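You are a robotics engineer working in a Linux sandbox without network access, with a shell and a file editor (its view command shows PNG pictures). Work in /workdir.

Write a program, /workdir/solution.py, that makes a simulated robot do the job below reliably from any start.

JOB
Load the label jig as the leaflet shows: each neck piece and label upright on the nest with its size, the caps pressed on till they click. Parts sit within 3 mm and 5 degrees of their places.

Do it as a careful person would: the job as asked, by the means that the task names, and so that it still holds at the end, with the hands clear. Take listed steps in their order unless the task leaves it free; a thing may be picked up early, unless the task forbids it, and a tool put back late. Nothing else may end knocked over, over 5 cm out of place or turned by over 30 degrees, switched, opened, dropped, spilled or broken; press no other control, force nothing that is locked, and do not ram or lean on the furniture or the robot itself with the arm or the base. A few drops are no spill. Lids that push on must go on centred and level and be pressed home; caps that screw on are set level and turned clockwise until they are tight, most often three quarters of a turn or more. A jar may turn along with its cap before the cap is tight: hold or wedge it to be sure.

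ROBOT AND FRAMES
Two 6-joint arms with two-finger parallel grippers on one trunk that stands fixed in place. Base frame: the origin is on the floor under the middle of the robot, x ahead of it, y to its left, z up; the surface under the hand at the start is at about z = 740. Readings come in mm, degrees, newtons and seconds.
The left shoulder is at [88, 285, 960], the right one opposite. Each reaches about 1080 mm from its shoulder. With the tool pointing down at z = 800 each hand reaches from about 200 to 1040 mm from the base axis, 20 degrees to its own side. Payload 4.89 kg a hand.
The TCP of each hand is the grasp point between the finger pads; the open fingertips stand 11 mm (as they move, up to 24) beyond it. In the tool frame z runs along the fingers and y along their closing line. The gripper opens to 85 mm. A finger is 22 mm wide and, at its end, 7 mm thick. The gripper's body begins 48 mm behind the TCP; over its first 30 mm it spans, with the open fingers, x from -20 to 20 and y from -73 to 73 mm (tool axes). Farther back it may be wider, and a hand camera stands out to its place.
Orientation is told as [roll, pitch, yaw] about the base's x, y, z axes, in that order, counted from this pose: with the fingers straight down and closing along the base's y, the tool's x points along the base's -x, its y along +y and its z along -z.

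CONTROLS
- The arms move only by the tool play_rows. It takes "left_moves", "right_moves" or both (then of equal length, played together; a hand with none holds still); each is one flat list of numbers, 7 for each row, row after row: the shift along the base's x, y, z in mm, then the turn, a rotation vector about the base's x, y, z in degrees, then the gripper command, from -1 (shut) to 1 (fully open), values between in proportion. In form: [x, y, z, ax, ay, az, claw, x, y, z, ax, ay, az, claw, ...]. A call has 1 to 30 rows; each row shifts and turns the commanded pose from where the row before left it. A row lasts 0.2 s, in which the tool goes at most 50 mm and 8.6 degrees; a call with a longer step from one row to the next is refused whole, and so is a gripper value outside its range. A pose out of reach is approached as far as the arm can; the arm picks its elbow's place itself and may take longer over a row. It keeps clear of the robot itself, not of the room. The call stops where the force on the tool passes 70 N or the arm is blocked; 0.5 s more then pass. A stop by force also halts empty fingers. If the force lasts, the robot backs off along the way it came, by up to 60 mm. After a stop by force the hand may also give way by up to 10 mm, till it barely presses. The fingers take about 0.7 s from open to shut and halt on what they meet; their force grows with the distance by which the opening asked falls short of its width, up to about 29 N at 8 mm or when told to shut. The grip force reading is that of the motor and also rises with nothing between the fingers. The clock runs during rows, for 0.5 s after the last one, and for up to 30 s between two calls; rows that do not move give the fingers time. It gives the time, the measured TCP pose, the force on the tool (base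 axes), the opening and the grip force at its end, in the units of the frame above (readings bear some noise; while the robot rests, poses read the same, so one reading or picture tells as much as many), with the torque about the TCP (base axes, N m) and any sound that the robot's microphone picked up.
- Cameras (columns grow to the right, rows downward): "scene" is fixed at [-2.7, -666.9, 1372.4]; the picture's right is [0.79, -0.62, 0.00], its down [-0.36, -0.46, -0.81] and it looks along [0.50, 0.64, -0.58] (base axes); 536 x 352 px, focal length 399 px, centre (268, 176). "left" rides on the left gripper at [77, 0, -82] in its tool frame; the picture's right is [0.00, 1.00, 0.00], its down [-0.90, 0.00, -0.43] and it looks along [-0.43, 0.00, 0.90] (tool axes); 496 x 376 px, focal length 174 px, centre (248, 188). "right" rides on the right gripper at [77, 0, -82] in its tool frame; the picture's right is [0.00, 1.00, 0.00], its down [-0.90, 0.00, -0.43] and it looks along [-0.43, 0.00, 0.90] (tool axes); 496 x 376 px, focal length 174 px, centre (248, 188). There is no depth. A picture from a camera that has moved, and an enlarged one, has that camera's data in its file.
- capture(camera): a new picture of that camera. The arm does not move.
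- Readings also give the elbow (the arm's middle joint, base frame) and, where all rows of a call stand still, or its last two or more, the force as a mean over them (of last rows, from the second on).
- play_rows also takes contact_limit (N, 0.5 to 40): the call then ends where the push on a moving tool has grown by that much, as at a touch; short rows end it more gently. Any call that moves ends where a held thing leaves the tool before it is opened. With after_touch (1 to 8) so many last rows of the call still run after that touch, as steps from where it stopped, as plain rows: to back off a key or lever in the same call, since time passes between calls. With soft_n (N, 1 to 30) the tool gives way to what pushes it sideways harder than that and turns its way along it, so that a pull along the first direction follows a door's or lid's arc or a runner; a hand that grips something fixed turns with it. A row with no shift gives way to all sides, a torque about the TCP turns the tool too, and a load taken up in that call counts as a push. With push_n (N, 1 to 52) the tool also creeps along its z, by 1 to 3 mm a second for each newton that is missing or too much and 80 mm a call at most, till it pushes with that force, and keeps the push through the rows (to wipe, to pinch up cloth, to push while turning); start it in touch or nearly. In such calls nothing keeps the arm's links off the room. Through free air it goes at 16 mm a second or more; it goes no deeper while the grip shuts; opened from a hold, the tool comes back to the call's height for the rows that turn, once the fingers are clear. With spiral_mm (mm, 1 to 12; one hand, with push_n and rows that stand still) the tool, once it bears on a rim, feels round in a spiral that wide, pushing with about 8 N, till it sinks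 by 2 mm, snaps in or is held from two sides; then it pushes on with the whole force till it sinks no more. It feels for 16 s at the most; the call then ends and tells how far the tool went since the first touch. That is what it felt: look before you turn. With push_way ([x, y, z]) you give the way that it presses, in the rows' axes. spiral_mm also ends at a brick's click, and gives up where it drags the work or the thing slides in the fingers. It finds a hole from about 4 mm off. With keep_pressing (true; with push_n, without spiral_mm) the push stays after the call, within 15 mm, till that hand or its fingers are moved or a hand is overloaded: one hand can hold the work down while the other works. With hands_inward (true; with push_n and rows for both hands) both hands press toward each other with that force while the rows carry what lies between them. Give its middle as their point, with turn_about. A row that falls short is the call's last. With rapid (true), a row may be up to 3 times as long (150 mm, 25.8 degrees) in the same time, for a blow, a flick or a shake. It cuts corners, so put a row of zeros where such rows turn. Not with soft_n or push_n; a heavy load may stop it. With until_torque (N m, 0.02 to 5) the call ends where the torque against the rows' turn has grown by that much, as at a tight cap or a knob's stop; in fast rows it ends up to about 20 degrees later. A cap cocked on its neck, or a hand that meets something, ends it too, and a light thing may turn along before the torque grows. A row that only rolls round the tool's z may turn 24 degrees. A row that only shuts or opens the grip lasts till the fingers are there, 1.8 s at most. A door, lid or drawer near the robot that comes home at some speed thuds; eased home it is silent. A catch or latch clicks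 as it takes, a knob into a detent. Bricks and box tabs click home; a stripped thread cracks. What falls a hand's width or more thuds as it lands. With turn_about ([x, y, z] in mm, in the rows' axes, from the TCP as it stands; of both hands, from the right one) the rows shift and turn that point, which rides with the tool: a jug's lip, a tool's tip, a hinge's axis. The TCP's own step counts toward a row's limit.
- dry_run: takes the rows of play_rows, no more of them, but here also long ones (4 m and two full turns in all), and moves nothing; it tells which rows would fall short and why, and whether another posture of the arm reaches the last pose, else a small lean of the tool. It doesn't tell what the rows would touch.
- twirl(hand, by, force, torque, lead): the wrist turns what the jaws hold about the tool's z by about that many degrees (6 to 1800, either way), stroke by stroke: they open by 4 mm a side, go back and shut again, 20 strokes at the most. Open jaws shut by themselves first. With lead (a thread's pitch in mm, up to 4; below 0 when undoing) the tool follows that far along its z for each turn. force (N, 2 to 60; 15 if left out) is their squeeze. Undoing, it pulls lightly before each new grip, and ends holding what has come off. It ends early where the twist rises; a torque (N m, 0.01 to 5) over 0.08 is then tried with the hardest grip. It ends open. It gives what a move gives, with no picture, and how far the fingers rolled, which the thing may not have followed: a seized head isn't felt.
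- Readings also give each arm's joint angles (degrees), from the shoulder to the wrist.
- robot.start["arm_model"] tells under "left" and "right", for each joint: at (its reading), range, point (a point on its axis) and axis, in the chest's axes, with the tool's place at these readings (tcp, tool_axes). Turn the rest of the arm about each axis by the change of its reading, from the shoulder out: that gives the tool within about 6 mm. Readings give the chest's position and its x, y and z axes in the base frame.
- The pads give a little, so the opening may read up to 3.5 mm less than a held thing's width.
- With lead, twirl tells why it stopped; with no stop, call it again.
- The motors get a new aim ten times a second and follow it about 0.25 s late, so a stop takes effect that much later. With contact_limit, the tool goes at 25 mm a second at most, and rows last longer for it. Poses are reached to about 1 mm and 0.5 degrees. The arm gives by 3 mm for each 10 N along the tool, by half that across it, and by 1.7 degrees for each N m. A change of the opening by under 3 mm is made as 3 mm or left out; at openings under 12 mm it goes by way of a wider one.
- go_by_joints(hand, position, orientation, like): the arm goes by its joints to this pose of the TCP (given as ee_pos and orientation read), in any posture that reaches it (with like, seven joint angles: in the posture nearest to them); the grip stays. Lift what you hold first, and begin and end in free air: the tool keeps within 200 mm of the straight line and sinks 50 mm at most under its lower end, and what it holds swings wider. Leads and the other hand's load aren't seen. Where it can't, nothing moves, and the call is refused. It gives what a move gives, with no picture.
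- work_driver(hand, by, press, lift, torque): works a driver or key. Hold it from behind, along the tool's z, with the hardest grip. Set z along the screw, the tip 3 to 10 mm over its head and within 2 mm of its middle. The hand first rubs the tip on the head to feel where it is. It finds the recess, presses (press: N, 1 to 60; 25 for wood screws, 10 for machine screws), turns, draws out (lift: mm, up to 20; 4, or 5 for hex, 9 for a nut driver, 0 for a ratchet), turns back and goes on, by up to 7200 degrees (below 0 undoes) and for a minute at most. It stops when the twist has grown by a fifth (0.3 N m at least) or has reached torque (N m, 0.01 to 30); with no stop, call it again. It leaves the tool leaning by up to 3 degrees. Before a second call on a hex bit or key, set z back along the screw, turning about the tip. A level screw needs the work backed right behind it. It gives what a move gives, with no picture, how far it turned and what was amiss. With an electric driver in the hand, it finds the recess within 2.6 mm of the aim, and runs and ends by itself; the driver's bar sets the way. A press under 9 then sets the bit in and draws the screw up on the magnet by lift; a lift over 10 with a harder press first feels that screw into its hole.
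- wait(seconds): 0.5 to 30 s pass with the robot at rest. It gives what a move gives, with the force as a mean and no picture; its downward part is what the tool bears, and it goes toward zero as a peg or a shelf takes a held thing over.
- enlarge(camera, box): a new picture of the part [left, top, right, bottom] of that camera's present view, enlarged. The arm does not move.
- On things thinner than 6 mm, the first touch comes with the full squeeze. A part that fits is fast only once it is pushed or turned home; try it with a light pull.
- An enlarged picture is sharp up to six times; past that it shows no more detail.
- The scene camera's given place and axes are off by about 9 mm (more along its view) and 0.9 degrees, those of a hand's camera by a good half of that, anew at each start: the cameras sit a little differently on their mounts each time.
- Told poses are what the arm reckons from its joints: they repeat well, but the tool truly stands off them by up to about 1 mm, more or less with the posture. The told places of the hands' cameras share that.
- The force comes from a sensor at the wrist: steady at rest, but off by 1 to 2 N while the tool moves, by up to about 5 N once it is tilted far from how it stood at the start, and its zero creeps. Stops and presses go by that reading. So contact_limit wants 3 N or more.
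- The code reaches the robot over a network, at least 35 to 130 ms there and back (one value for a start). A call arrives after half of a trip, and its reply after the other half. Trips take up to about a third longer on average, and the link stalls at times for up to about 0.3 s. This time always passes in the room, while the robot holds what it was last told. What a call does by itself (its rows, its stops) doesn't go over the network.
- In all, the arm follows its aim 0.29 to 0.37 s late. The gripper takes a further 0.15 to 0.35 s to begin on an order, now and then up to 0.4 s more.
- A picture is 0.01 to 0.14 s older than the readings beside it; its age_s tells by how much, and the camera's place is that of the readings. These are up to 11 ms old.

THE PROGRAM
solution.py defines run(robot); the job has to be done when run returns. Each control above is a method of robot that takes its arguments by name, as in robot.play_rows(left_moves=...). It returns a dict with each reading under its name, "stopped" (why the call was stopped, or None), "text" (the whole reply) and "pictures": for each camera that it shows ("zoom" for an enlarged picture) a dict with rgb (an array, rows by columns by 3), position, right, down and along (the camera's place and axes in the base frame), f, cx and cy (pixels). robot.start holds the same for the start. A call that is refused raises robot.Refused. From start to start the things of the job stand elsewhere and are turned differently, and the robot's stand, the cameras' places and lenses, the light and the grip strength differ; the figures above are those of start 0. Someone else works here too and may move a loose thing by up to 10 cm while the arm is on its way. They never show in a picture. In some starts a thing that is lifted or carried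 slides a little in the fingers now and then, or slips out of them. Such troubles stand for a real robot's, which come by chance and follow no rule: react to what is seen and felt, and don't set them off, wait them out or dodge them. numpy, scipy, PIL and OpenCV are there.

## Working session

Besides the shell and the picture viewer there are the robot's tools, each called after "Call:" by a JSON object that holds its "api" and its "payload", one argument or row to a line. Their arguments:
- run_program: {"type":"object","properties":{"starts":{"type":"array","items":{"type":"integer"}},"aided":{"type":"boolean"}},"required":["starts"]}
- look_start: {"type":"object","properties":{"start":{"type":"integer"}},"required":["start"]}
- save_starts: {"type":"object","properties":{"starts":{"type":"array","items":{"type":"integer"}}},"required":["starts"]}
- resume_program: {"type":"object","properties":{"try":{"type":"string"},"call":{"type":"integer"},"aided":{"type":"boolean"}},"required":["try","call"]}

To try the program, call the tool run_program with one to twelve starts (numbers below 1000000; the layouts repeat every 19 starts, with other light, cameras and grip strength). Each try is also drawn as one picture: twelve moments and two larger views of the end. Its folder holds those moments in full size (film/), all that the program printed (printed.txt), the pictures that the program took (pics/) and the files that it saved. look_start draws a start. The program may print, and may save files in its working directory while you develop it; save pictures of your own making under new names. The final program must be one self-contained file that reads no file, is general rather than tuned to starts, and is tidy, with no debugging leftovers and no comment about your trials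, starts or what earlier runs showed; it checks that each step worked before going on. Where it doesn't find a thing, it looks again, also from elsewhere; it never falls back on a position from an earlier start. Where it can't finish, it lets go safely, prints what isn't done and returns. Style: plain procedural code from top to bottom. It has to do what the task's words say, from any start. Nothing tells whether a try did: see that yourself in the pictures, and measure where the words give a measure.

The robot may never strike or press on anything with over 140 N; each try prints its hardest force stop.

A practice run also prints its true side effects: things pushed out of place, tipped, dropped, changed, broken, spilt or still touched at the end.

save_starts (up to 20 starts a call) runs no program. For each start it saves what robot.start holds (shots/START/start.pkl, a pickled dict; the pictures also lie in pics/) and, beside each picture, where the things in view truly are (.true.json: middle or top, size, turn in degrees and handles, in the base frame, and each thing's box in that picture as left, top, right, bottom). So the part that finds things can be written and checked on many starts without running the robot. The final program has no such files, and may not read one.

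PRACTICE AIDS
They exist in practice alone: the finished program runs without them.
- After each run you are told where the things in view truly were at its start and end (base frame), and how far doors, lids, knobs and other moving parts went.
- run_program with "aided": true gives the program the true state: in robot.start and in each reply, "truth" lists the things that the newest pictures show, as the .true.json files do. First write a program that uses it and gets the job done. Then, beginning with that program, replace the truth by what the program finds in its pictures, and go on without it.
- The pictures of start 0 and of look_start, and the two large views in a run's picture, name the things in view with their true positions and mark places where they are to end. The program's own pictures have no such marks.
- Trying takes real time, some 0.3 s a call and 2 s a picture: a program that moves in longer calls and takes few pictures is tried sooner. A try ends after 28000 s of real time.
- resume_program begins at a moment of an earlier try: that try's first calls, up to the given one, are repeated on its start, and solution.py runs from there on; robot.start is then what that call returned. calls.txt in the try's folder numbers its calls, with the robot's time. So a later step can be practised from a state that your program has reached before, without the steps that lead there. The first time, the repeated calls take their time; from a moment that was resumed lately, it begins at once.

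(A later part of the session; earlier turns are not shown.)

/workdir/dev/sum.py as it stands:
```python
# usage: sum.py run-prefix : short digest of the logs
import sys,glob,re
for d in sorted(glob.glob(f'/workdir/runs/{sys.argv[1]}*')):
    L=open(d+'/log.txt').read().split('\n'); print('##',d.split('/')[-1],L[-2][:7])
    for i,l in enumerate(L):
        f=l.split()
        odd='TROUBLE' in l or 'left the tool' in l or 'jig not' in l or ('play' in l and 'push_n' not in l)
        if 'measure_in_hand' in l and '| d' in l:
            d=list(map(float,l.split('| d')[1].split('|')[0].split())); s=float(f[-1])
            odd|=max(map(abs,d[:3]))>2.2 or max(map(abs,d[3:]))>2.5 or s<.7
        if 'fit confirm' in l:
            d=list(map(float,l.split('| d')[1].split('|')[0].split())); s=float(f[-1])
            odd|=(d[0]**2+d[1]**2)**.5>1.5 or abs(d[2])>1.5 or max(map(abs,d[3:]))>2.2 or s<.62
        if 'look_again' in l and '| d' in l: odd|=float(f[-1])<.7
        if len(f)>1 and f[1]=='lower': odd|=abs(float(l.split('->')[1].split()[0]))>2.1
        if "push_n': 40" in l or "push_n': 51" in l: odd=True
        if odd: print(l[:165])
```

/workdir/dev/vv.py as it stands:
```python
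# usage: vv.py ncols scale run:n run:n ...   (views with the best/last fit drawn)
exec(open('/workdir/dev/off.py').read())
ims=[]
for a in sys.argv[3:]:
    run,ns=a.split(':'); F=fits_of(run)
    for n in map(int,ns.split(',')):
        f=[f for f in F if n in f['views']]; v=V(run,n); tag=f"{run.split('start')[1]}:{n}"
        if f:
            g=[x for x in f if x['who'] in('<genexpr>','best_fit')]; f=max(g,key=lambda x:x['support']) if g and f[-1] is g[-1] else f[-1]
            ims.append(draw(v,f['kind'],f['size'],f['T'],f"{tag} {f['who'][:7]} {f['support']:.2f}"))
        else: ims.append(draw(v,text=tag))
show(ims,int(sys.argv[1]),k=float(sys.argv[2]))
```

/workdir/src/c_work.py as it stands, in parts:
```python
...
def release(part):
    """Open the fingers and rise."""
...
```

View /workdir/m1.png

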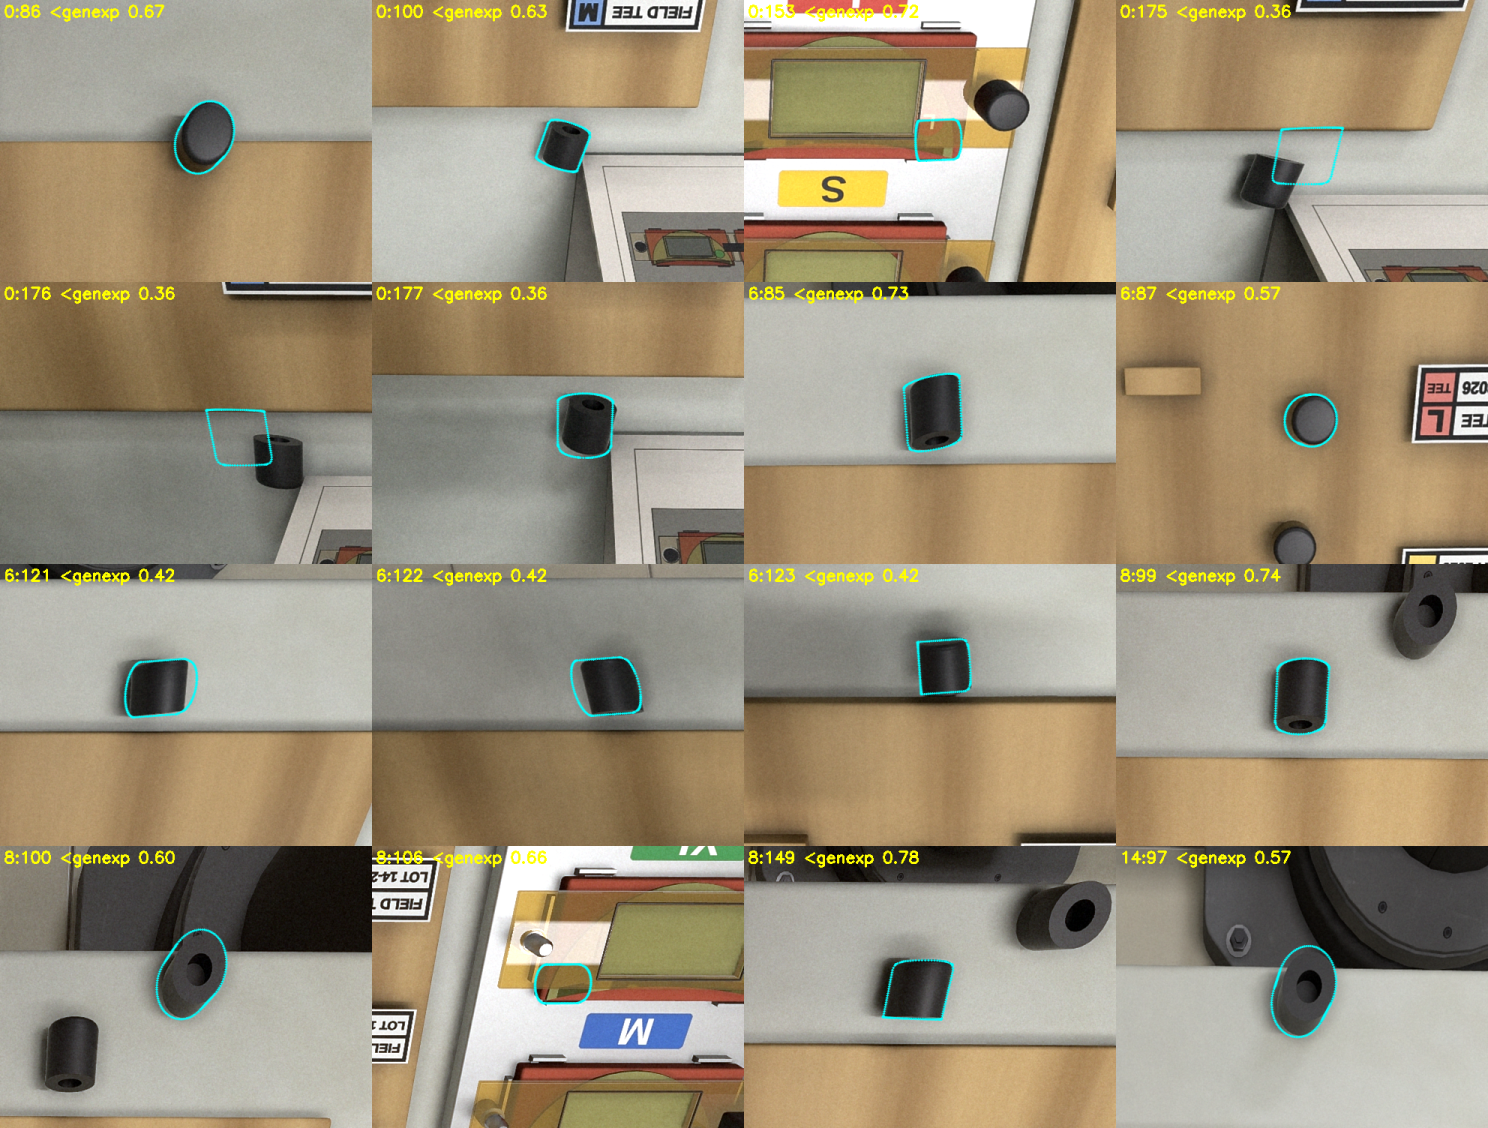

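```bash
cd /workdir && sed -n '/load_one pad/,$p' runs/022_start3/log.txt | grep -v "sticker\|best\|neck" | head -60 | cut -c1-175
```

```text
  57.4 == load_one pad call 63
  57.4 survey pad call 63
  61.2    fit recognise [21] pad None | -179.7 428.0 -4.0 95.0 -0.3 -0.1 | d 2.0 -0.0 0.0 -1.0 -0.3 -0.1 | s 0.98
  61.2    fit recognise [22] pad None | -162.6 225.8 -5.0 90.1 0.9 -0.4 | d -0.7 -0.3 -1.0 -1.9 0.9 -0.4 | s 0.98
  61.2    fit recognise [23] pad None | -76.7 226.0 -3.7 90.0 -0.3 -0.3 | d -0.5 -0.8 0.3 -2.0 -0.3 -0.3 | s 0.89
  61.2    fit recognise [24] pad None | -76.7 364.0 -3.4 89.9 0.1 -0.6 | d -0.5 -0.8 0.6 -2.1 0.1 -0.6 | s 0.95
  65.2 take ('pad', None) call 79
  69.9    fit look_again [30] pad None | -76.8 226.1 -3.7 90.0 -0.2 -0.1 | d 0.1 0.1 0.0 0.0 0.2 0.3 | s 1.00
  73.1    lower -76.8 226.1 18.8 90.0 -0.0 0.0 -> 0.2 err 0.6 0.4 0.2 -0.2 0.1 0.1 [-0.2, 0.1, 0.3] [0.0, -0.03, 0.0] 
  75.2    gap 48 54.4 18.3
  76.4 put ('pad', None) 0 call 86
  78.9    fit measure_in_hand [32] pad None | 52.1 58.6 30.2 89.9 0.0 -0.0 | d -0.4 0.2 0.0 -0.1 0.2 0.0 | s 0.99
  82.2    lower 51.9 61.0 23.3 89.9 0.2 0.0 -> 5.9 err -0.4 -0.0 5.9 -0.1 -0.1 -0.0 [0.7, 0.5, 0.5] [-0.06, 0.09, 0.0] stopped in row 13 (left hand):
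  82.2 TROUBLE put a pad is not in the fingers
  82.2 let_go left call 92
  83.7    gap 64 64.0 0.1
  85.2 == load_one pad call 94
  85.2 survey pad call 94
  88.6    fit recognise [34] pad None | -179.6 428.0 -4.1 95.0 -0.4 -0.0 | d 2.0 -0.2 -0.1 -1.0 -0.4 -0.0 | s 0.98
  88.6    fit recognise [35] pad None | -162.6 226.0 -4.5 90.0 0.6 -0.3 | d -0.5 -0.4 -0.5 -2.0 0.6 -0.3 | s 0.99
  88.6    fit recognise [36] pad None | -76.6 364.0 -3.5 89.9 0.6 -0.9 | d -0.4 -0.9 0.5 1.9 0.6 -0.9 | s 0.91
  92.2 take ('pad', None) call 109
  97.2    fit look_again [42] pad None | -162.6 226.3 -4.1 89.9 0.2 0.2 | d 0.3 -0.0 0.4 -0.1 -0.3 0.5 | s 1.00
 100.3    lower -162.6 226.3 18.8 -90.1 -0.0 0.0 -> 0.2 err 1.1 0.3 0.2 0.3 -0.0 0.2 [0.3, 0.5, 0.6] [-0.07, 0.05, 0.0] 
 102.2    gap 48 54.4 18.8
 103.5 put ('pad', None) 0 call 116
 106.3    fit measure_in_hand [44] pad None | 51.8 65.2 31.3 89.3 2.5 0.0 | d 5.1 0.5 1.9 -0.7 2.7 0.2 | s 0.94
 109.3    lower 52.8 52.8 21.2 -89.1 2.5 0.2 -> 11.2 err -2.2 -0.3 11.1 -0.3 -0.9 -0.1 [0.5, 0.0, -0.2] [0.01, 0.07, 0.0] stopped in row 11 (left hand):
 110.3    fit measure_in_hand [45] pad None | 52.1 61.8 17.3 89.9 1.7 0.5 | d 2.3 0.2 1.0 -0.4 2.4 0.4 | s 0.88
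 111.8    lower 52.9 49.6 21.6 -88.7 4.9 0.7 -> 11.9 err -2.9 -0.0 11.7 -0.0 -1.4 -0.3 [0.2, 0.3, -0.8] [-0.03, 0.04, 0.0] stopped in row 4 (left hand): 
 114.2    lower 53.8 49.6 21.6 -88.7 4.9 0.7 -> 13.6 err -1.3 -0.7 13.6 -0.1 0.6 0.3 [0.6, 0.3, -0.5] [-0.03, 0.06, 0.01] stopped in row 3 (left hand): 
 116.6    lower 52.0 49.6 21.6 -88.7 4.9 0.7 -> 12.6 err -1.1 1.1 12.5 -0.1 -0.3 0.1 [0.3, 0.3, 0.2] [-0.02, 0.01, 0.0] stopped in row 4 (left hand): 
 119.0    lower 52.9 50.5 21.6 -88.7 4.9 0.7 -> 12.5 err -0.3 0.4 12.5 -0.1 0.1 -0.3 [0.3, 0.1, 0.0] [0.0, 0.03, 0.01] stopped in row 4 (left hand): 
 121.4    lower 52.9 48.7 21.6 -88.7 4.9 0.7 -> 12.6 err -2.2 0.1 12.5 -0.1 -0.0 0.4 [1.2, 0.2, -0.1] [0.01, 0.11, 0.03] stopped in row 4 (left hand): 
 122.5 TROUBLE put the pad does not go down into its place
 122.5 let_go left call 134
 129.1    lower -161.7 215.9 15.9 -88.8 4.7 0.6 -> 6.1 err -0.7 0.9 6.1 0.0 0.0 -0.1 [0.4, 0.3, -0.5] [-0.03, 0.06, 0.02] stopped in row 16 (left hand):
 130.5    gap 64 64.9 0.1
 131.9 == load_one pad call 139
 131.9 take ('pad', None) call 139
 134.2    fit look_again [46] pad None | -76.9 364.4 -3.7 90.0 0.0 -0.1 | d 0.4 0.3 -0.2 0.1 -0.6 0.8 | s 1.00
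 137.4    lower -76.9 364.4 18.8 -90.0 -0.0 0.0 -> -0.1 err -0.5 1.3 -0.1 -0.3 0.1 0.1 [0.2, -0.2, 0.8] [0.05, 0.02, 0.0] 
 139.7    gap 48 54.4 18.7
 140.9 put ('pad', None) 0 call 146
 144.0    fit measure_in_hand [48] pad None | 53.7 59.1 30.6 89.8 0.3 0.1 | d 0.1 -1.1 0.6 -0.1 0.0 0.0 | s 0.83
 147.1    lower 52.1 60.3 22.5 -90.2 0.1 0.1 -> 8.5 err -1.0 0.2 8.5 0.3 0.1 0.2 [0.8, -0.3, 1.4] [0.01, 0.11, -0.01] stopped in row 12 (left hand):
 148.2    fit measure_in_hand [49] pad None | 51.5 63.0 16.6 90.1 1.6 0.3 | d 3.0 -0.3 0.5 0.2 1.7 -0.1 | s 0.90
 149.9    lower 51.9 56.7 21.9 -90.4 1.8 -0.0 -> 9.6 err -1.3 0.4 9.5 0.1 -0.4 0.0 [-0.1, 0.4, -0.4] [-0.06, 0.03, -0.02] stopped in row 5 (left hand): 
 152.7    lower 52.8 56.7 21.9 -90.4 1.8 -0.0 -> 9.4 err -1.2 0.2 9.3 0.1 -0.4 0.1 [0.3, 0.7, 0.7] [-0.07, -0.03, 0.01] stopped in row 6 (left hand): 
 155.3    lower 51.0 56.7 21.9 -90.4 1.8 -0.0 -> 9.8 err -0.1 0.9 9.8 0.1 0.3 0.0 [0.5, 1.0, 0.3] [-0.11, 0.04, 0.02] stopped in row 5 (left hand): 
 158.0    lower 51.9 57.6 21.9 -90.4 1.8 -0.0 -> 9.4 err 0.5 0.2 9.4 0.2 -0.2 0.3 [1.0, 0.5, 0.2] [-0.06, 0.09, 0.01] stopped in row 5 (left hand): 
 160.7    lower 51.9 55.8 21.9 -90.4 1.8 -0.0 -> 9.6 err -0.8 -0.0 9.6 0.2 0.2 0.0 [0.6, 0.9, 0.0] [-0.11, 0.05, 0.03] stopped in row 5 (left hand): 
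 161.7 TROUBLE put the pad does not go down into its place
 161.7 let_go left call 164
 169.0    lower -77.0 361.1 17.9 -90.4 1.8 0.0 -> 1.1 err 0.1 -0.0 1.1 0.1 -0.2 0.1 [0.3, 0.2, -0.7] [-0.04, 0.06, 0.0] stopped in row 19 (left hand):
 170.5    gap 64 64.9 0.2
 171.8 == load_one pad call 169
 171.8 take ('pad', None) call 169
 175.2    fit look_again [50] pad None | -179.6 428.2 -3.9 95.0 -0.0 0.1 | d 0.2 0.0 0.2 0.0 0.4 0.2 | s 1.00
 178.4    lower -178.6 416.8 19.6 -85.0 45.0 0.0 -> -0.0 err -0.1 0.7 -0.1 -0.1 -0.1 0.1 [-0.6, 0.9, -2.2] [0.19, -0.01, -0.02] 
```

```bash
cd /workdir && cat runs/022_start7/log.txt | grep -v "best\|fit recog\|gap\|^ *[0-9.]* \(take\|put\|confirm\|==\)" | head -64 | cut -c1-165; tail -1 runs/022_start7/log.txt
```

```text
  90.8 survey pad call 97
 104.0    fit look_again [40] pad None | -41.5 215.5 -3.9 90.7 0.3 0.1 | d -0.3 -0.2 -0.4 -0.1 0.5 0.9 | s 1.00
 107.3    lower -41.5 215.5 18.8 -89.3 -0.0 0.0 -> 0.1 err -0.0 -0.1 0.1 -0.1 0.1 0.0 [0.0, -0.4, -0.1] [0.07, 0.02, 0.01] 
 115.4    fit measure_in_hand [42] pad None | 52.8 60.4 28.0 90.1 -0.4 -0.2 | d 0.1 -0.4 -2.3 -0.1 -0.5 -0.2 | s 1.00
 119.0    lower 51.8 60.1 25.6 -90.0 -0.2 -0.2 -> 0.9 err -0.5 -0.6 0.9 -0.4 -0.2 -0.0 [0.0, -0.6, -0.1] [0.05, -0.06, 0.03] stopped in row 14 (left hand):
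 121.9    fit confirm [43] pad None | 51.7 59.8 0.2 -90.1 0.4 -0.1 | d 0.2 -0.3 0.2 -0.1 0.4 -0.1 | s 0.86
 124.8    fit look_again [44] pad None | -127.4 214.3 -4.0 90.7 0.3 0.1 | d -0.0 0.0 1.6 -0.0 -1.3 -0.2 | s 1.00
 128.1    lower -127.4 214.3 18.8 -89.3 -0.0 0.0 -> -0.1 err 0.2 0.1 -0.1 0.0 0.2 0.2 [0.4, -0.3, -0.5] [0.05, 0.08, -0.01] 
 134.8    fit measure_in_hand [46] pad None | 52.2 -60.2 30.4 90.3 -0.1 0.3 | d 0.2 -0.1 0.3 0.2 -0.4 0.2 | s 1.00
 138.8    lower 51.8 -60.3 22.8 -90.1 0.1 0.5 -> 0.2 err 0.5 0.3 0.2 -0.2 0.1 -0.3 [0.0, -0.4, 0.8] [0.09, 0.0, 0.0] stopped in row 15 (left hand):
 141.7    fit confirm [47] pad None | 52.2 -60.4 0.1 -90.0 0.3 -0.0 | d 0.4 0.2 0.1 -0.0 0.3 -0.0 | s 0.83
 145.5    fit look_again [48] pad None | -43.0 353.5 -3.9 90.7 0.0 0.1 | d -0.2 -0.3 -0.2 0.3 -0.9 1.4 | s 1.00
 148.8    lower -43.0 353.5 18.8 -89.3 -0.0 0.0 -> 0.6 err 0.0 -0.2 0.6 0.5 0.2 0.1 [-0.1, -0.7, -0.1] [0.09, 0.01, 0.02] 
 155.7    fit measure_in_hand [50] pad None | -38.4 59.9 30.6 89.9 0.3 0.1 | d 0.2 0.1 0.4 0.2 -0.2 -0.1 | s 0.90
 159.7    lower -38.2 59.7 23.5 -89.8 0.0 0.1 -> 0.4 err -0.4 0.2 0.4 -0.0 0.3 0.1 [0.8, -0.5, 0.4] [0.05, 0.1, -0.01] stopped in row 15 (left hand):
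 162.6    fit confirm [51] pad None | -37.7 59.9 0.3 -90.0 0.1 -0.2 | d 0.1 0.3 0.3 -0.0 0.1 -0.2 | s 0.91
 167.5    fit look_again [52] pad None | -153.4 372.2 -4.0 30.7 -0.0 0.1 | d 0.1 0.0 -0.3 -0.2 -0.7 0.2 | s 1.00
 170.8    lower -153.4 372.2 18.8 30.7 -0.0 0.0 -> 0.3 err 0.4 0.1 0.3 0.3 -0.1 0.0 [0.2, -0.6, 0.5] [0.08, 0.05, -0.01] 
 178.1    fit measure_in_hand [54] pad None | -38.4 -59.8 30.3 90.1 -0.1 0.3 | d -0.0 0.2 0.0 0.1 0.2 0.0 | s 0.80
 182.0    lower -38.0 -59.7 23.5 90.2 -0.3 -0.1 -> -0.1 err 0.7 0.2 -0.1 -0.4 0.1 -0.2 [-0.4, -1.0, -0.8] [0.12, -0.06, -0.02] stopped in row 15 (left hand):
 184.9    fit confirm [55] pad None | -38.3 -59.7 0.1 -90.3 -0.2 -0.1 | d -0.3 -0.3 0.1 -0.3 -0.2 -0.1 | s 0.77
 188.9    fit confirm [56] pad None | -38.1 -59.8 0.4 -90.5 0.4 -0.2 | d -0.2 -0.1 0.4 -0.5 0.4 -0.2 | s 0.94
 188.9    fit confirm [57] pad None | 51.8 -60.2 0.5 -90.2 -0.5 0.4 | d 0.2 -0.2 0.5 -0.2 -0.5 0.4 | s 0.85
 188.9    fit confirm [58] pad None | 51.5 60.7 0.6 -90.2 -0.0 0.4 | d -0.7 -0.5 0.6 -0.2 -0.0 0.4 | s 0.84
 188.9    fit confirm [59] pad None | -37.9 60.1 0.8 -90.3 1.0 1.0 | d -0.1 0.1 0.8 -0.3 1.0 1.0 | s 0.94
 193.3    fit look_again [60] neck piece M | 42.3 217.8 3.2 -89.3 -0.4 -0.0 | d -0.2 -0.4 0.2 -0.1 -0.3 -0.1 | s 0.95
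 196.6    lower 39.5 217.8 21.4 90.7 -0.0 0.0 -> -1.0 err -0.5 0.4 -1.0 -0.2 -0.1 -0.1 [0.5, -0.9, -0.4] [0.12, 0.11, 0.0] 
 203.1    fit measure_in_hand [62] neck piece M | 51.8 -60.8 42.6 -89.7 0.1 0.4 | d 0.1 0.3 0.1 0.1 0.1 0.6 | s 1.00
 207.1    lower 49.4 -59.8 29.8 89.8 -0.4 0.5 -> -0.5 err 0.5 0.1 -0.5 -0.2 -0.1 -0.5 [0.0, -0.4, 0.7] [0.03, 0.0, 0.0] stopped in row 16 (left hand):
 210.0    fit confirm [63] neck piece M | 51.5 -59.3 8.1 -90.3 -0.4 -0.0 | d -0.7 -0.5 0.1 -0.3 -0.4 -0.0 | s 0.94
 213.2    fit look_again [64] neck piece S | 125.4 218.8 3.2 -89.3 -0.3 -0.4 | d -0.4 -0.4 0.4 -0.0 0.0 -0.6 | s 0.95
 216.5    lower 122.6 218.7 21.4 90.7 -0.0 0.0 -> -0.2 err 0.6 0.2 -0.2 -0.1 -0.1 0.0 [0.2, -0.5, -0.1] [0.03, 0.03, -0.02] 
 222.4    fit measure_in_hand [66] neck piece S | 51.3 59.4 41.4 -89.9 -0.6 -0.6 | d 0.5 -0.6 0.2 -0.1 -0.1 -0.5 | s 0.94
 226.2    lower 49.3 60.8 30.0 90.0 -0.5 -0.9 -> -0.1 err -0.4 -0.4 -0.1 0.1 -0.4 -0.1 [-0.1, 0.5, 1.6] [-0.07, 0.01, 0.01] stopped in row 15 (left hand):
 229.1    fit confirm [67] neck piece S | 56.3 60.1 8.1 -89.3 -0.3 0.0 | d -0.1 4.3 0.1 0.7 -0.3 0.0 | s 0.94
 229.1 TROUBLE confirm the neck piece does not sit true
 229.1 let_go left call 216
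 232.0    fit look_again [68] neck piece S | 56.2 60.2 8.3 -89.3 -0.3 0.1 | d -0.2 -0.1 0.1 -0.0 -0.0 0.1 | s 0.92
 235.3    lower 53.4 60.2 26.7 90.7 -0.0 0.0 -> -0.0 err -0.1 -0.4 -0.0 -0.1 0.3 0.1 [0.0, -0.3, 0.1] [0.01, 0.03, -0.01] 
 237.1 TROUBLE take a neck piece is not in the fingers
 237.1 let_go left call 223
 240.4 survey neck piece call 225
 251.5    fit look_again [73] neck piece XL | 40.9 353.5 3.3 -89.3 0.1 -0.2 | d 0.6 -0.4 0.8 -0.1 -0.0 -0.5 | s 0.94
 254.8    lower 38.1 353.4 21.4 -89.3 -0.0 0.0 -> 0.2 err 0.9 -0.8 0.2 0.0 0.1 0.3 [0.3, -0.1, 0.1] [-0.01, 0.08, 0.01] 
 261.9    fit measure_in_hand [75] neck piece XL | -38.9 -60.8 41.1 -90.0 0.0 -0.8 | d 0.1 -0.7 0.6 -0.2 -0.0 -0.8 | s 0.88
 265.9    lower -41.3 -60.7 30.2 -89.8 0.0 1.3 -> -0.2 err -0.5 1.2 -0.2 -0.0 -0.2 -0.2 [0.4, -0.8, 0.5] [0.09, 0.04, 0.03] stopped in row 15 (left hand):
 268.8    fit confirm [76] neck piece XL | -32.3 -59.7 8.2 -90.0 0.1 0.1 | d -0.3 5.7 0.2 0.0 0.1 0.1 | s 0.93
 268.8 TROUBLE confirm the neck piece does not sit true
 268.8 let_go left call 251
 271.7    fit look_again [77] neck piece XL | -32.5 -59.7 8.5 -89.9 0.3 0.0 | d 0.0 -0.2 0.3 0.0 0.2 -0.1 | s 0.94
 275.0    lower -35.3 -59.7 26.9 -89.9 -0.0 0.0 -> 0.1 err -0.1 -0.4 0.1 0.1 -0.1 0.0 [-0.4, -0.7, 0.2] [0.09, -0.05, -0.01] 
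 277.8    play {} stopped in row 3 (left hand): the held thing left the tool; the commanded pose is now the measured one [] [470.4, -148.8, 818.0] [0.0, -0.5, -0.5]
 277.8 TROUBLE take a neck piece is not in the fingers
 277.8 let_go left call 259
 280.5 survey neck piece call 261
 290.9    fit look_again [81] neck piece L | 123.9 354.3 3.4 -89.2 0.3 -0.0 | d 0.6 0.1 0.4 0.1 0.4 -0.1 | s 0.94
 294.2    lower 121.1 354.3 21.4 -89.2 -0.0 0.0 -> 0.3 err 0.4 0.1 0.3 -0.3 0.2 -0.3 [-0.3, -0.8, 0.0] [0.09, -0.02, 0.01] 
 300.3    fit measure_in_hand [83] neck piece L | -37.5 60.1 40.7 -89.8 -0.3 0.2 | d -0.4 0.1 0.1 -0.0 -0.1 0.0 | s 0.81
 304.1    lower -40.8 59.3 29.6 -90.2 0.0 -0.3 -> -0.0 err -0.2 0.8 -0.0 -0.3 0.3 0.0 [-0.1, -0.4, 0.2] [0.05, -0.02, 0.0] stopped in row 15 (left hand):
 307.0    fit confirm [84] neck piece L | -34.6 59.8 8.4 -90.2 0.2 -0.0 | d 0.2 3.4 0.4 -0.2 0.2 -0.0 | s 0.94
 307.0 TROUBLE confirm the neck piece does not sit true
 307.0 let_go left call 286
 309.9    fit look_again [85] neck piece L | -34.5 60.0 8.3 -90.1 0.4 0.2 | d -0.1 0.1 -0.1 0.0 0.1 0.2 | s 0.95
 313.2    lower -37.3 60.0 26.8 -90.1 -0.0 0.0 -> 0.2 err 0.4 -0.0 0.2 -0.4 0.2 0.3 [-0.6, -0.2, 0.1] [0.04, -0.07, -0.01] 
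 400.8 end {'right': (array([-5.9, -1.2,  2. ,  0.2,  0.1,  0.2]), '507.2 -89.7 752.1 -0.8 0.0 0.0'), 'left': (array([-0.6,  1. ,  0.7,  0. , -0.4,  0.6]), '506.7 -90.1 751.7 -0.7 0.0 0.0')}
```

```bash
cd /workdir
python3 dev/sum.py 022_start15 | cut -c1-170 | head -24; sed -n '/left the tool.*\[/,$p' runs/022_start15/log.txt | grep -n "label" | grep -v best | tail -22 | head -12 | cut -c1-150
```

```text
## 022_start15  791.9 
 108.4    fit confirm [37] pad None | 51.8 -58.3 0.5 -90.0 -1.8 0.1 | d -1.7 -0.2 0.5 0.0 -1.8 0.1 | s 0.81
 144.9    jig not confirmed 43
 163.3    fit confirm [48] pad None | 51.4 -58.1 1.0 -90.4 -1.6 -0.6 | d -1.9 -0.6 1.0 -0.4 -1.6 -0.6 | s 0.75
 361.4 TROUBLE take a cap is not in the fingers
 637.1    play {} stopped in row 7 (right hand): the held thing left the tool; the commanded pose is now the measured one [] [407.1, -59.7, 818.4] [-0.1, -0.3, -0.2]
 637.1 TROUBLE put the right hand stopped on its way (stopped in row 7 (right hand): the held thing left the tool; the commanded pose is now the measured one)
 720.1    lower -39.5 -58.6 28.9 -88.4 -0.0 0.0 -> 6.2 err -0.5 0.4 6.2 -0.2 0.1 -0.2 [0.6, 0.1, -0.1] [0.03, 0.08, 0.02] stopped in row 11 (right hand)
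 720.1 TROUBLE take the fingers met something beside the label
 730.4    lower -39.7 -58.3 29.0 91.6 -0.0 0.0 -> 6.1 err -0.4 -0.5 6.1 0.1 -0.2 0.1 [0.5, 0.2, 0.3] [-0.01, 0.06, 0.02] stopped in row 11 (right hand)
 730.4 TROUBLE take the fingers met something beside the label
 736.6    lower -40.2 -48.6 29.4 91.6 30.0 0.0 -> 7.8 err -3.6 0.9 7.0 -0.2 0.2 -0.1 [0.5, 0.4, -0.1] [-0.1, 0.14, -0.06] stopped in row 10 (right hand)
 736.6 TROUBLE take the fingers met something beside the label
 746.8    lower -39.3 -68.7 29.7 -88.4 30.0 0.0 -> 7.8 err -4.4 0.8 6.4 0.1 -0.2 0.1 [0.2, -0.6, 1.3] [0.08, 0.04, 0.0] stopped in row 11 (right hand)
 746.8 TROUBLE take the fingers met something beside the label
 753.2    lower -39.5 -59.0 28.9 -88.4 -0.0 0.0 -> 6.4 err -0.2 0.1 6.4 0.3 -0.1 -0.2 [0.3, -0.2, 0.7] [0.06, 0.05, 0.03] stopped in row 11 (right hand)
 753.2 TROUBLE take the fingers met something beside the label
 763.5    lower -39.8 -58.3 28.8 91.6 -0.0 0.0 -> 6.4 err -0.4 -0.5 6.4 -0.1 -0.2 0.1 [0.3, 0.2, 0.8] [0.0, -0.01, 0.01] stopped in row 11 (right hand)
 763.5 TROUBLE take the fingers met something beside the label
 769.7    lower -40.1 -48.7 29.4 91.6 30.0 0.0 -> 6.4 err -3.2 -0.3 5.5 0.0 0.1 -0.0 [1.1, 0.8, -0.8] [-0.09, 0.16, -0.03] stopped in row 11 (right hand)
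 769.7 TROUBLE take the fingers met something beside the label
 770.8    play {} stopped in row 3 (right hand): the held thing left the tool; the commanded pose is now the measured one [] [407.0, -49.2, 826.9] [1.6, 0.1, -0.6]
 779.7    lower -38.4 -69.9 29.6 -93.5 30.0 0.0 -> 7.6 err -3.8 0.5 6.5 0.5 0.2 -0.2 [-0.2, 0.2, 0.6] [0.03, -0.08, -0.06] stopped in row 11 (right hand)
 779.7 TROUBLE take the fingers met something beside the label
68: 744.0    fit look_again [198] label XL | -39.5 -58.7 9.3 -88.4 0.8 0.7 | d 0.2 0.4 0.4 0.0 0.1 0.0 | s 1.00
70: 746.8 TROUBLE take the fingers met something beside the label
72: 748.1 == load_one label call 793
73: 748.1 take ('label', 'XL') call 793
74: 750.3    fit look_again [199] label XL | -39.5 -59.0 9.3 -88.4 0.2 -0.1 | d 0.3 0.0 0.0 -0.1 -0.6 -0.8 | s 1.00
76: 753.2 TROUBLE take the fingers met something beside the label
78: 754.5 == load_one label call 799
79: 754.5 take ('label', 'XL') call 799
80: 760.6    fit look_again [200] label XL | -39.8 -58.3 9.2 -88.4 -0.0 0.0 | d -0.7 -0.3 -0.1 0.0 -0.2 0.2 | s 1.00
82: 763.5 TROUBLE take the fingers met something beside the label
84: 764.8 == load_one label call 805
85: 764.8 take ('label', 'XL') call 805
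```

```bash
cd /workdir && for s in 0 2 6 7 8 10 13 14 15; do echo "$s: $(grep -m4 'gap 44' runs/022_start$s/log.txt | awk '{printf "%s/%s ",$4,$5}') | $(grep 'fit confirm.*neck' runs/022_start$s/log.txt | head -4 | sed 's/.*| d //' | awk '{printf "(%s,%s) ",$1,$2}')"; done; grep "== load_one neck" runs/022_start7/log.txt | head -4; python3 dev/vv.py 3 1 022_start7:66,67,68,75,76,77
```

```text
0: 48.5/11.6 48.5/11.8 48.5/10.7 48.5/11.1  | (0.4,1.4) (0.1,1.1) (-1.0,-0.2) (-0.2,-0.1) 
2: 48.5/15.9 48.5/15.7 48.5/16.1 48.5/15.8  | (-0.6,-0.4) (-0.1,-0.2) (-0.3,1.4) (0.2,-0.4) 
6: 48.3/26.0 48.3/24.9 48.3/25.5 48.3/24.9  | (-0.1,-0.4) (-0.7,0.0) (-0.6,-0.9) (-0.2,-0.8) 
7: 48.4/20.1 48.4/19.5 43.9/5.0 48.4/20.2  | (-0.7,-0.5) (-0.1,4.3) (-0.3,5.7) (0.2,3.4) 
8: 48.4/13.6 48.4/13.8 48.4/13.4 48.4/13.7  | (-0.6,0.1) (-0.0,-0.3) (-0.8,-0.1) (-0.1,-0.1) 
10: 48.4/13.6 48.7/16.7 48.4/13.0 48.4/13.7  | (0.5,1.4) (-0.3,1.1) (-0.0,0.5) (0.6,-1.2) 
13: 48.4/17.5 48.4/17.6 48.7/18.1 48.4/17.0  | (0.4,-0.4) (0.6,0.5) (-0.7,-0.6) (0.2,0.9) 
14: 48.5/16.5 48.5/16.4 48.5/13.5 48.5/15.8  | (-0.9,-0.2) (-0.6,2.0) (0.1,-0.1) (-0.2,-0.2) 
15: 48.5/11.8 48.5/12.0 48.5/11.9 48.5/12.2  | (-0.2,-0.0) (-0.3,-0.5) (0.2,-0.8) (0.2,0.1) 
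 188.9 == load_one neck piece call 184
 210.0 == load_one neck piece call 200
 230.4 == load_one neck piece call 217
 240.4 == load_one neck piece call 225
```

View /workdir/m1.png

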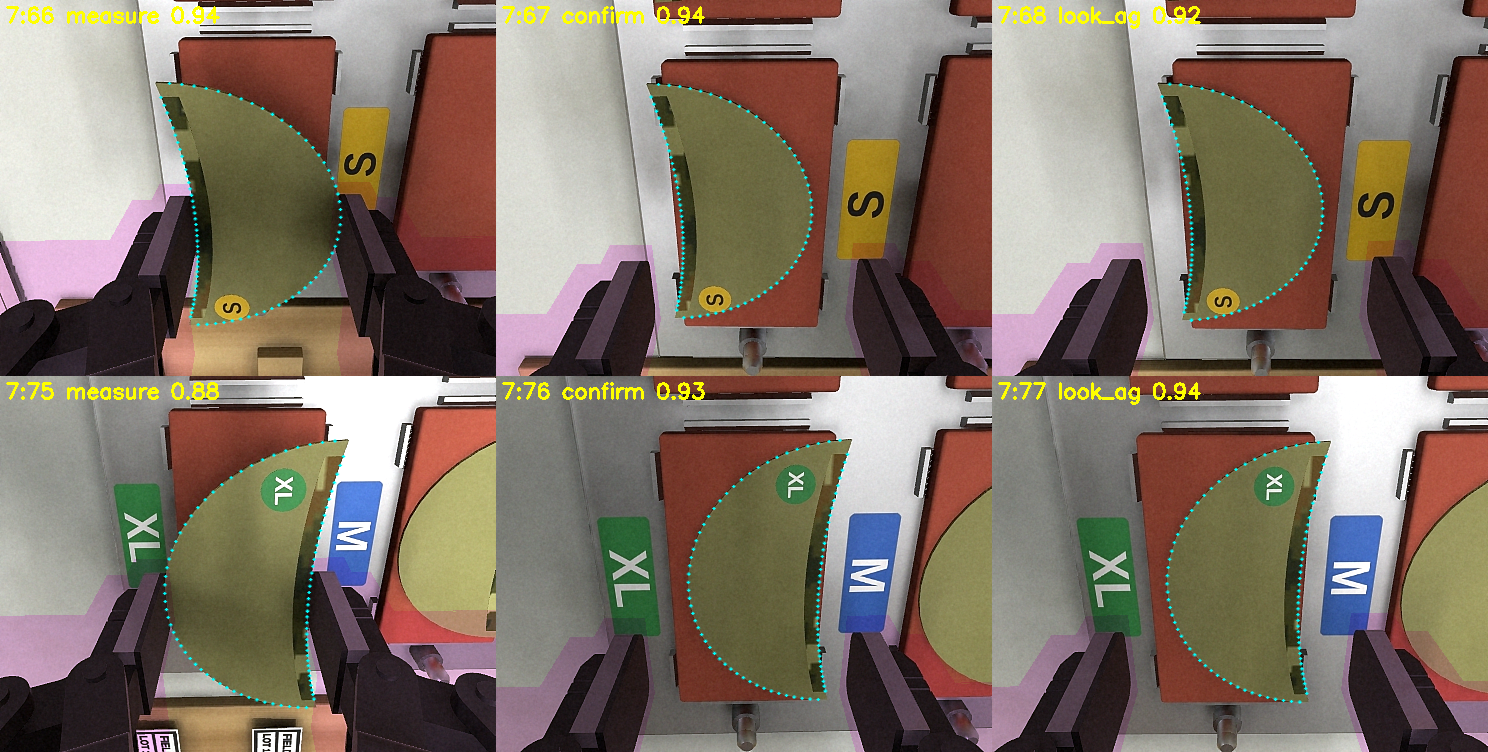

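```bash
cd /workdir && ls && wc -l src/*.py dev/*.py
```

```text
__pycache__
build.sh
dev
m1.png
m2.png
m3.png
mont.py
pics
runs
shots
solution.py
src
start0
truth.py
  529 src/a_base.py
  278 src/b_see.py
  462 src/c_work.py
   47 dev/cal0.py
   46 dev/d1.py
   21 dev/d2.py
   34 dev/d3.py
   21 dev/e1.py
   30 dev/geo.py
   41 dev/lib0.py
   38 dev/lib1.py
   71 dev/log.py
   16 dev/mkresume.py
   27 dev/off.py
    7 dev/reach.py
   17 dev/sum.py
   22 dev/t1.py
   16 dev/t2.py
   17 dev/t3.py
   16 dev/t4.py
   12 dev/t5.py
   10 dev/t6.py
   10 dev/v.py
   12 dev/vv.py
   27 dev/x1.py
 1827 total
```

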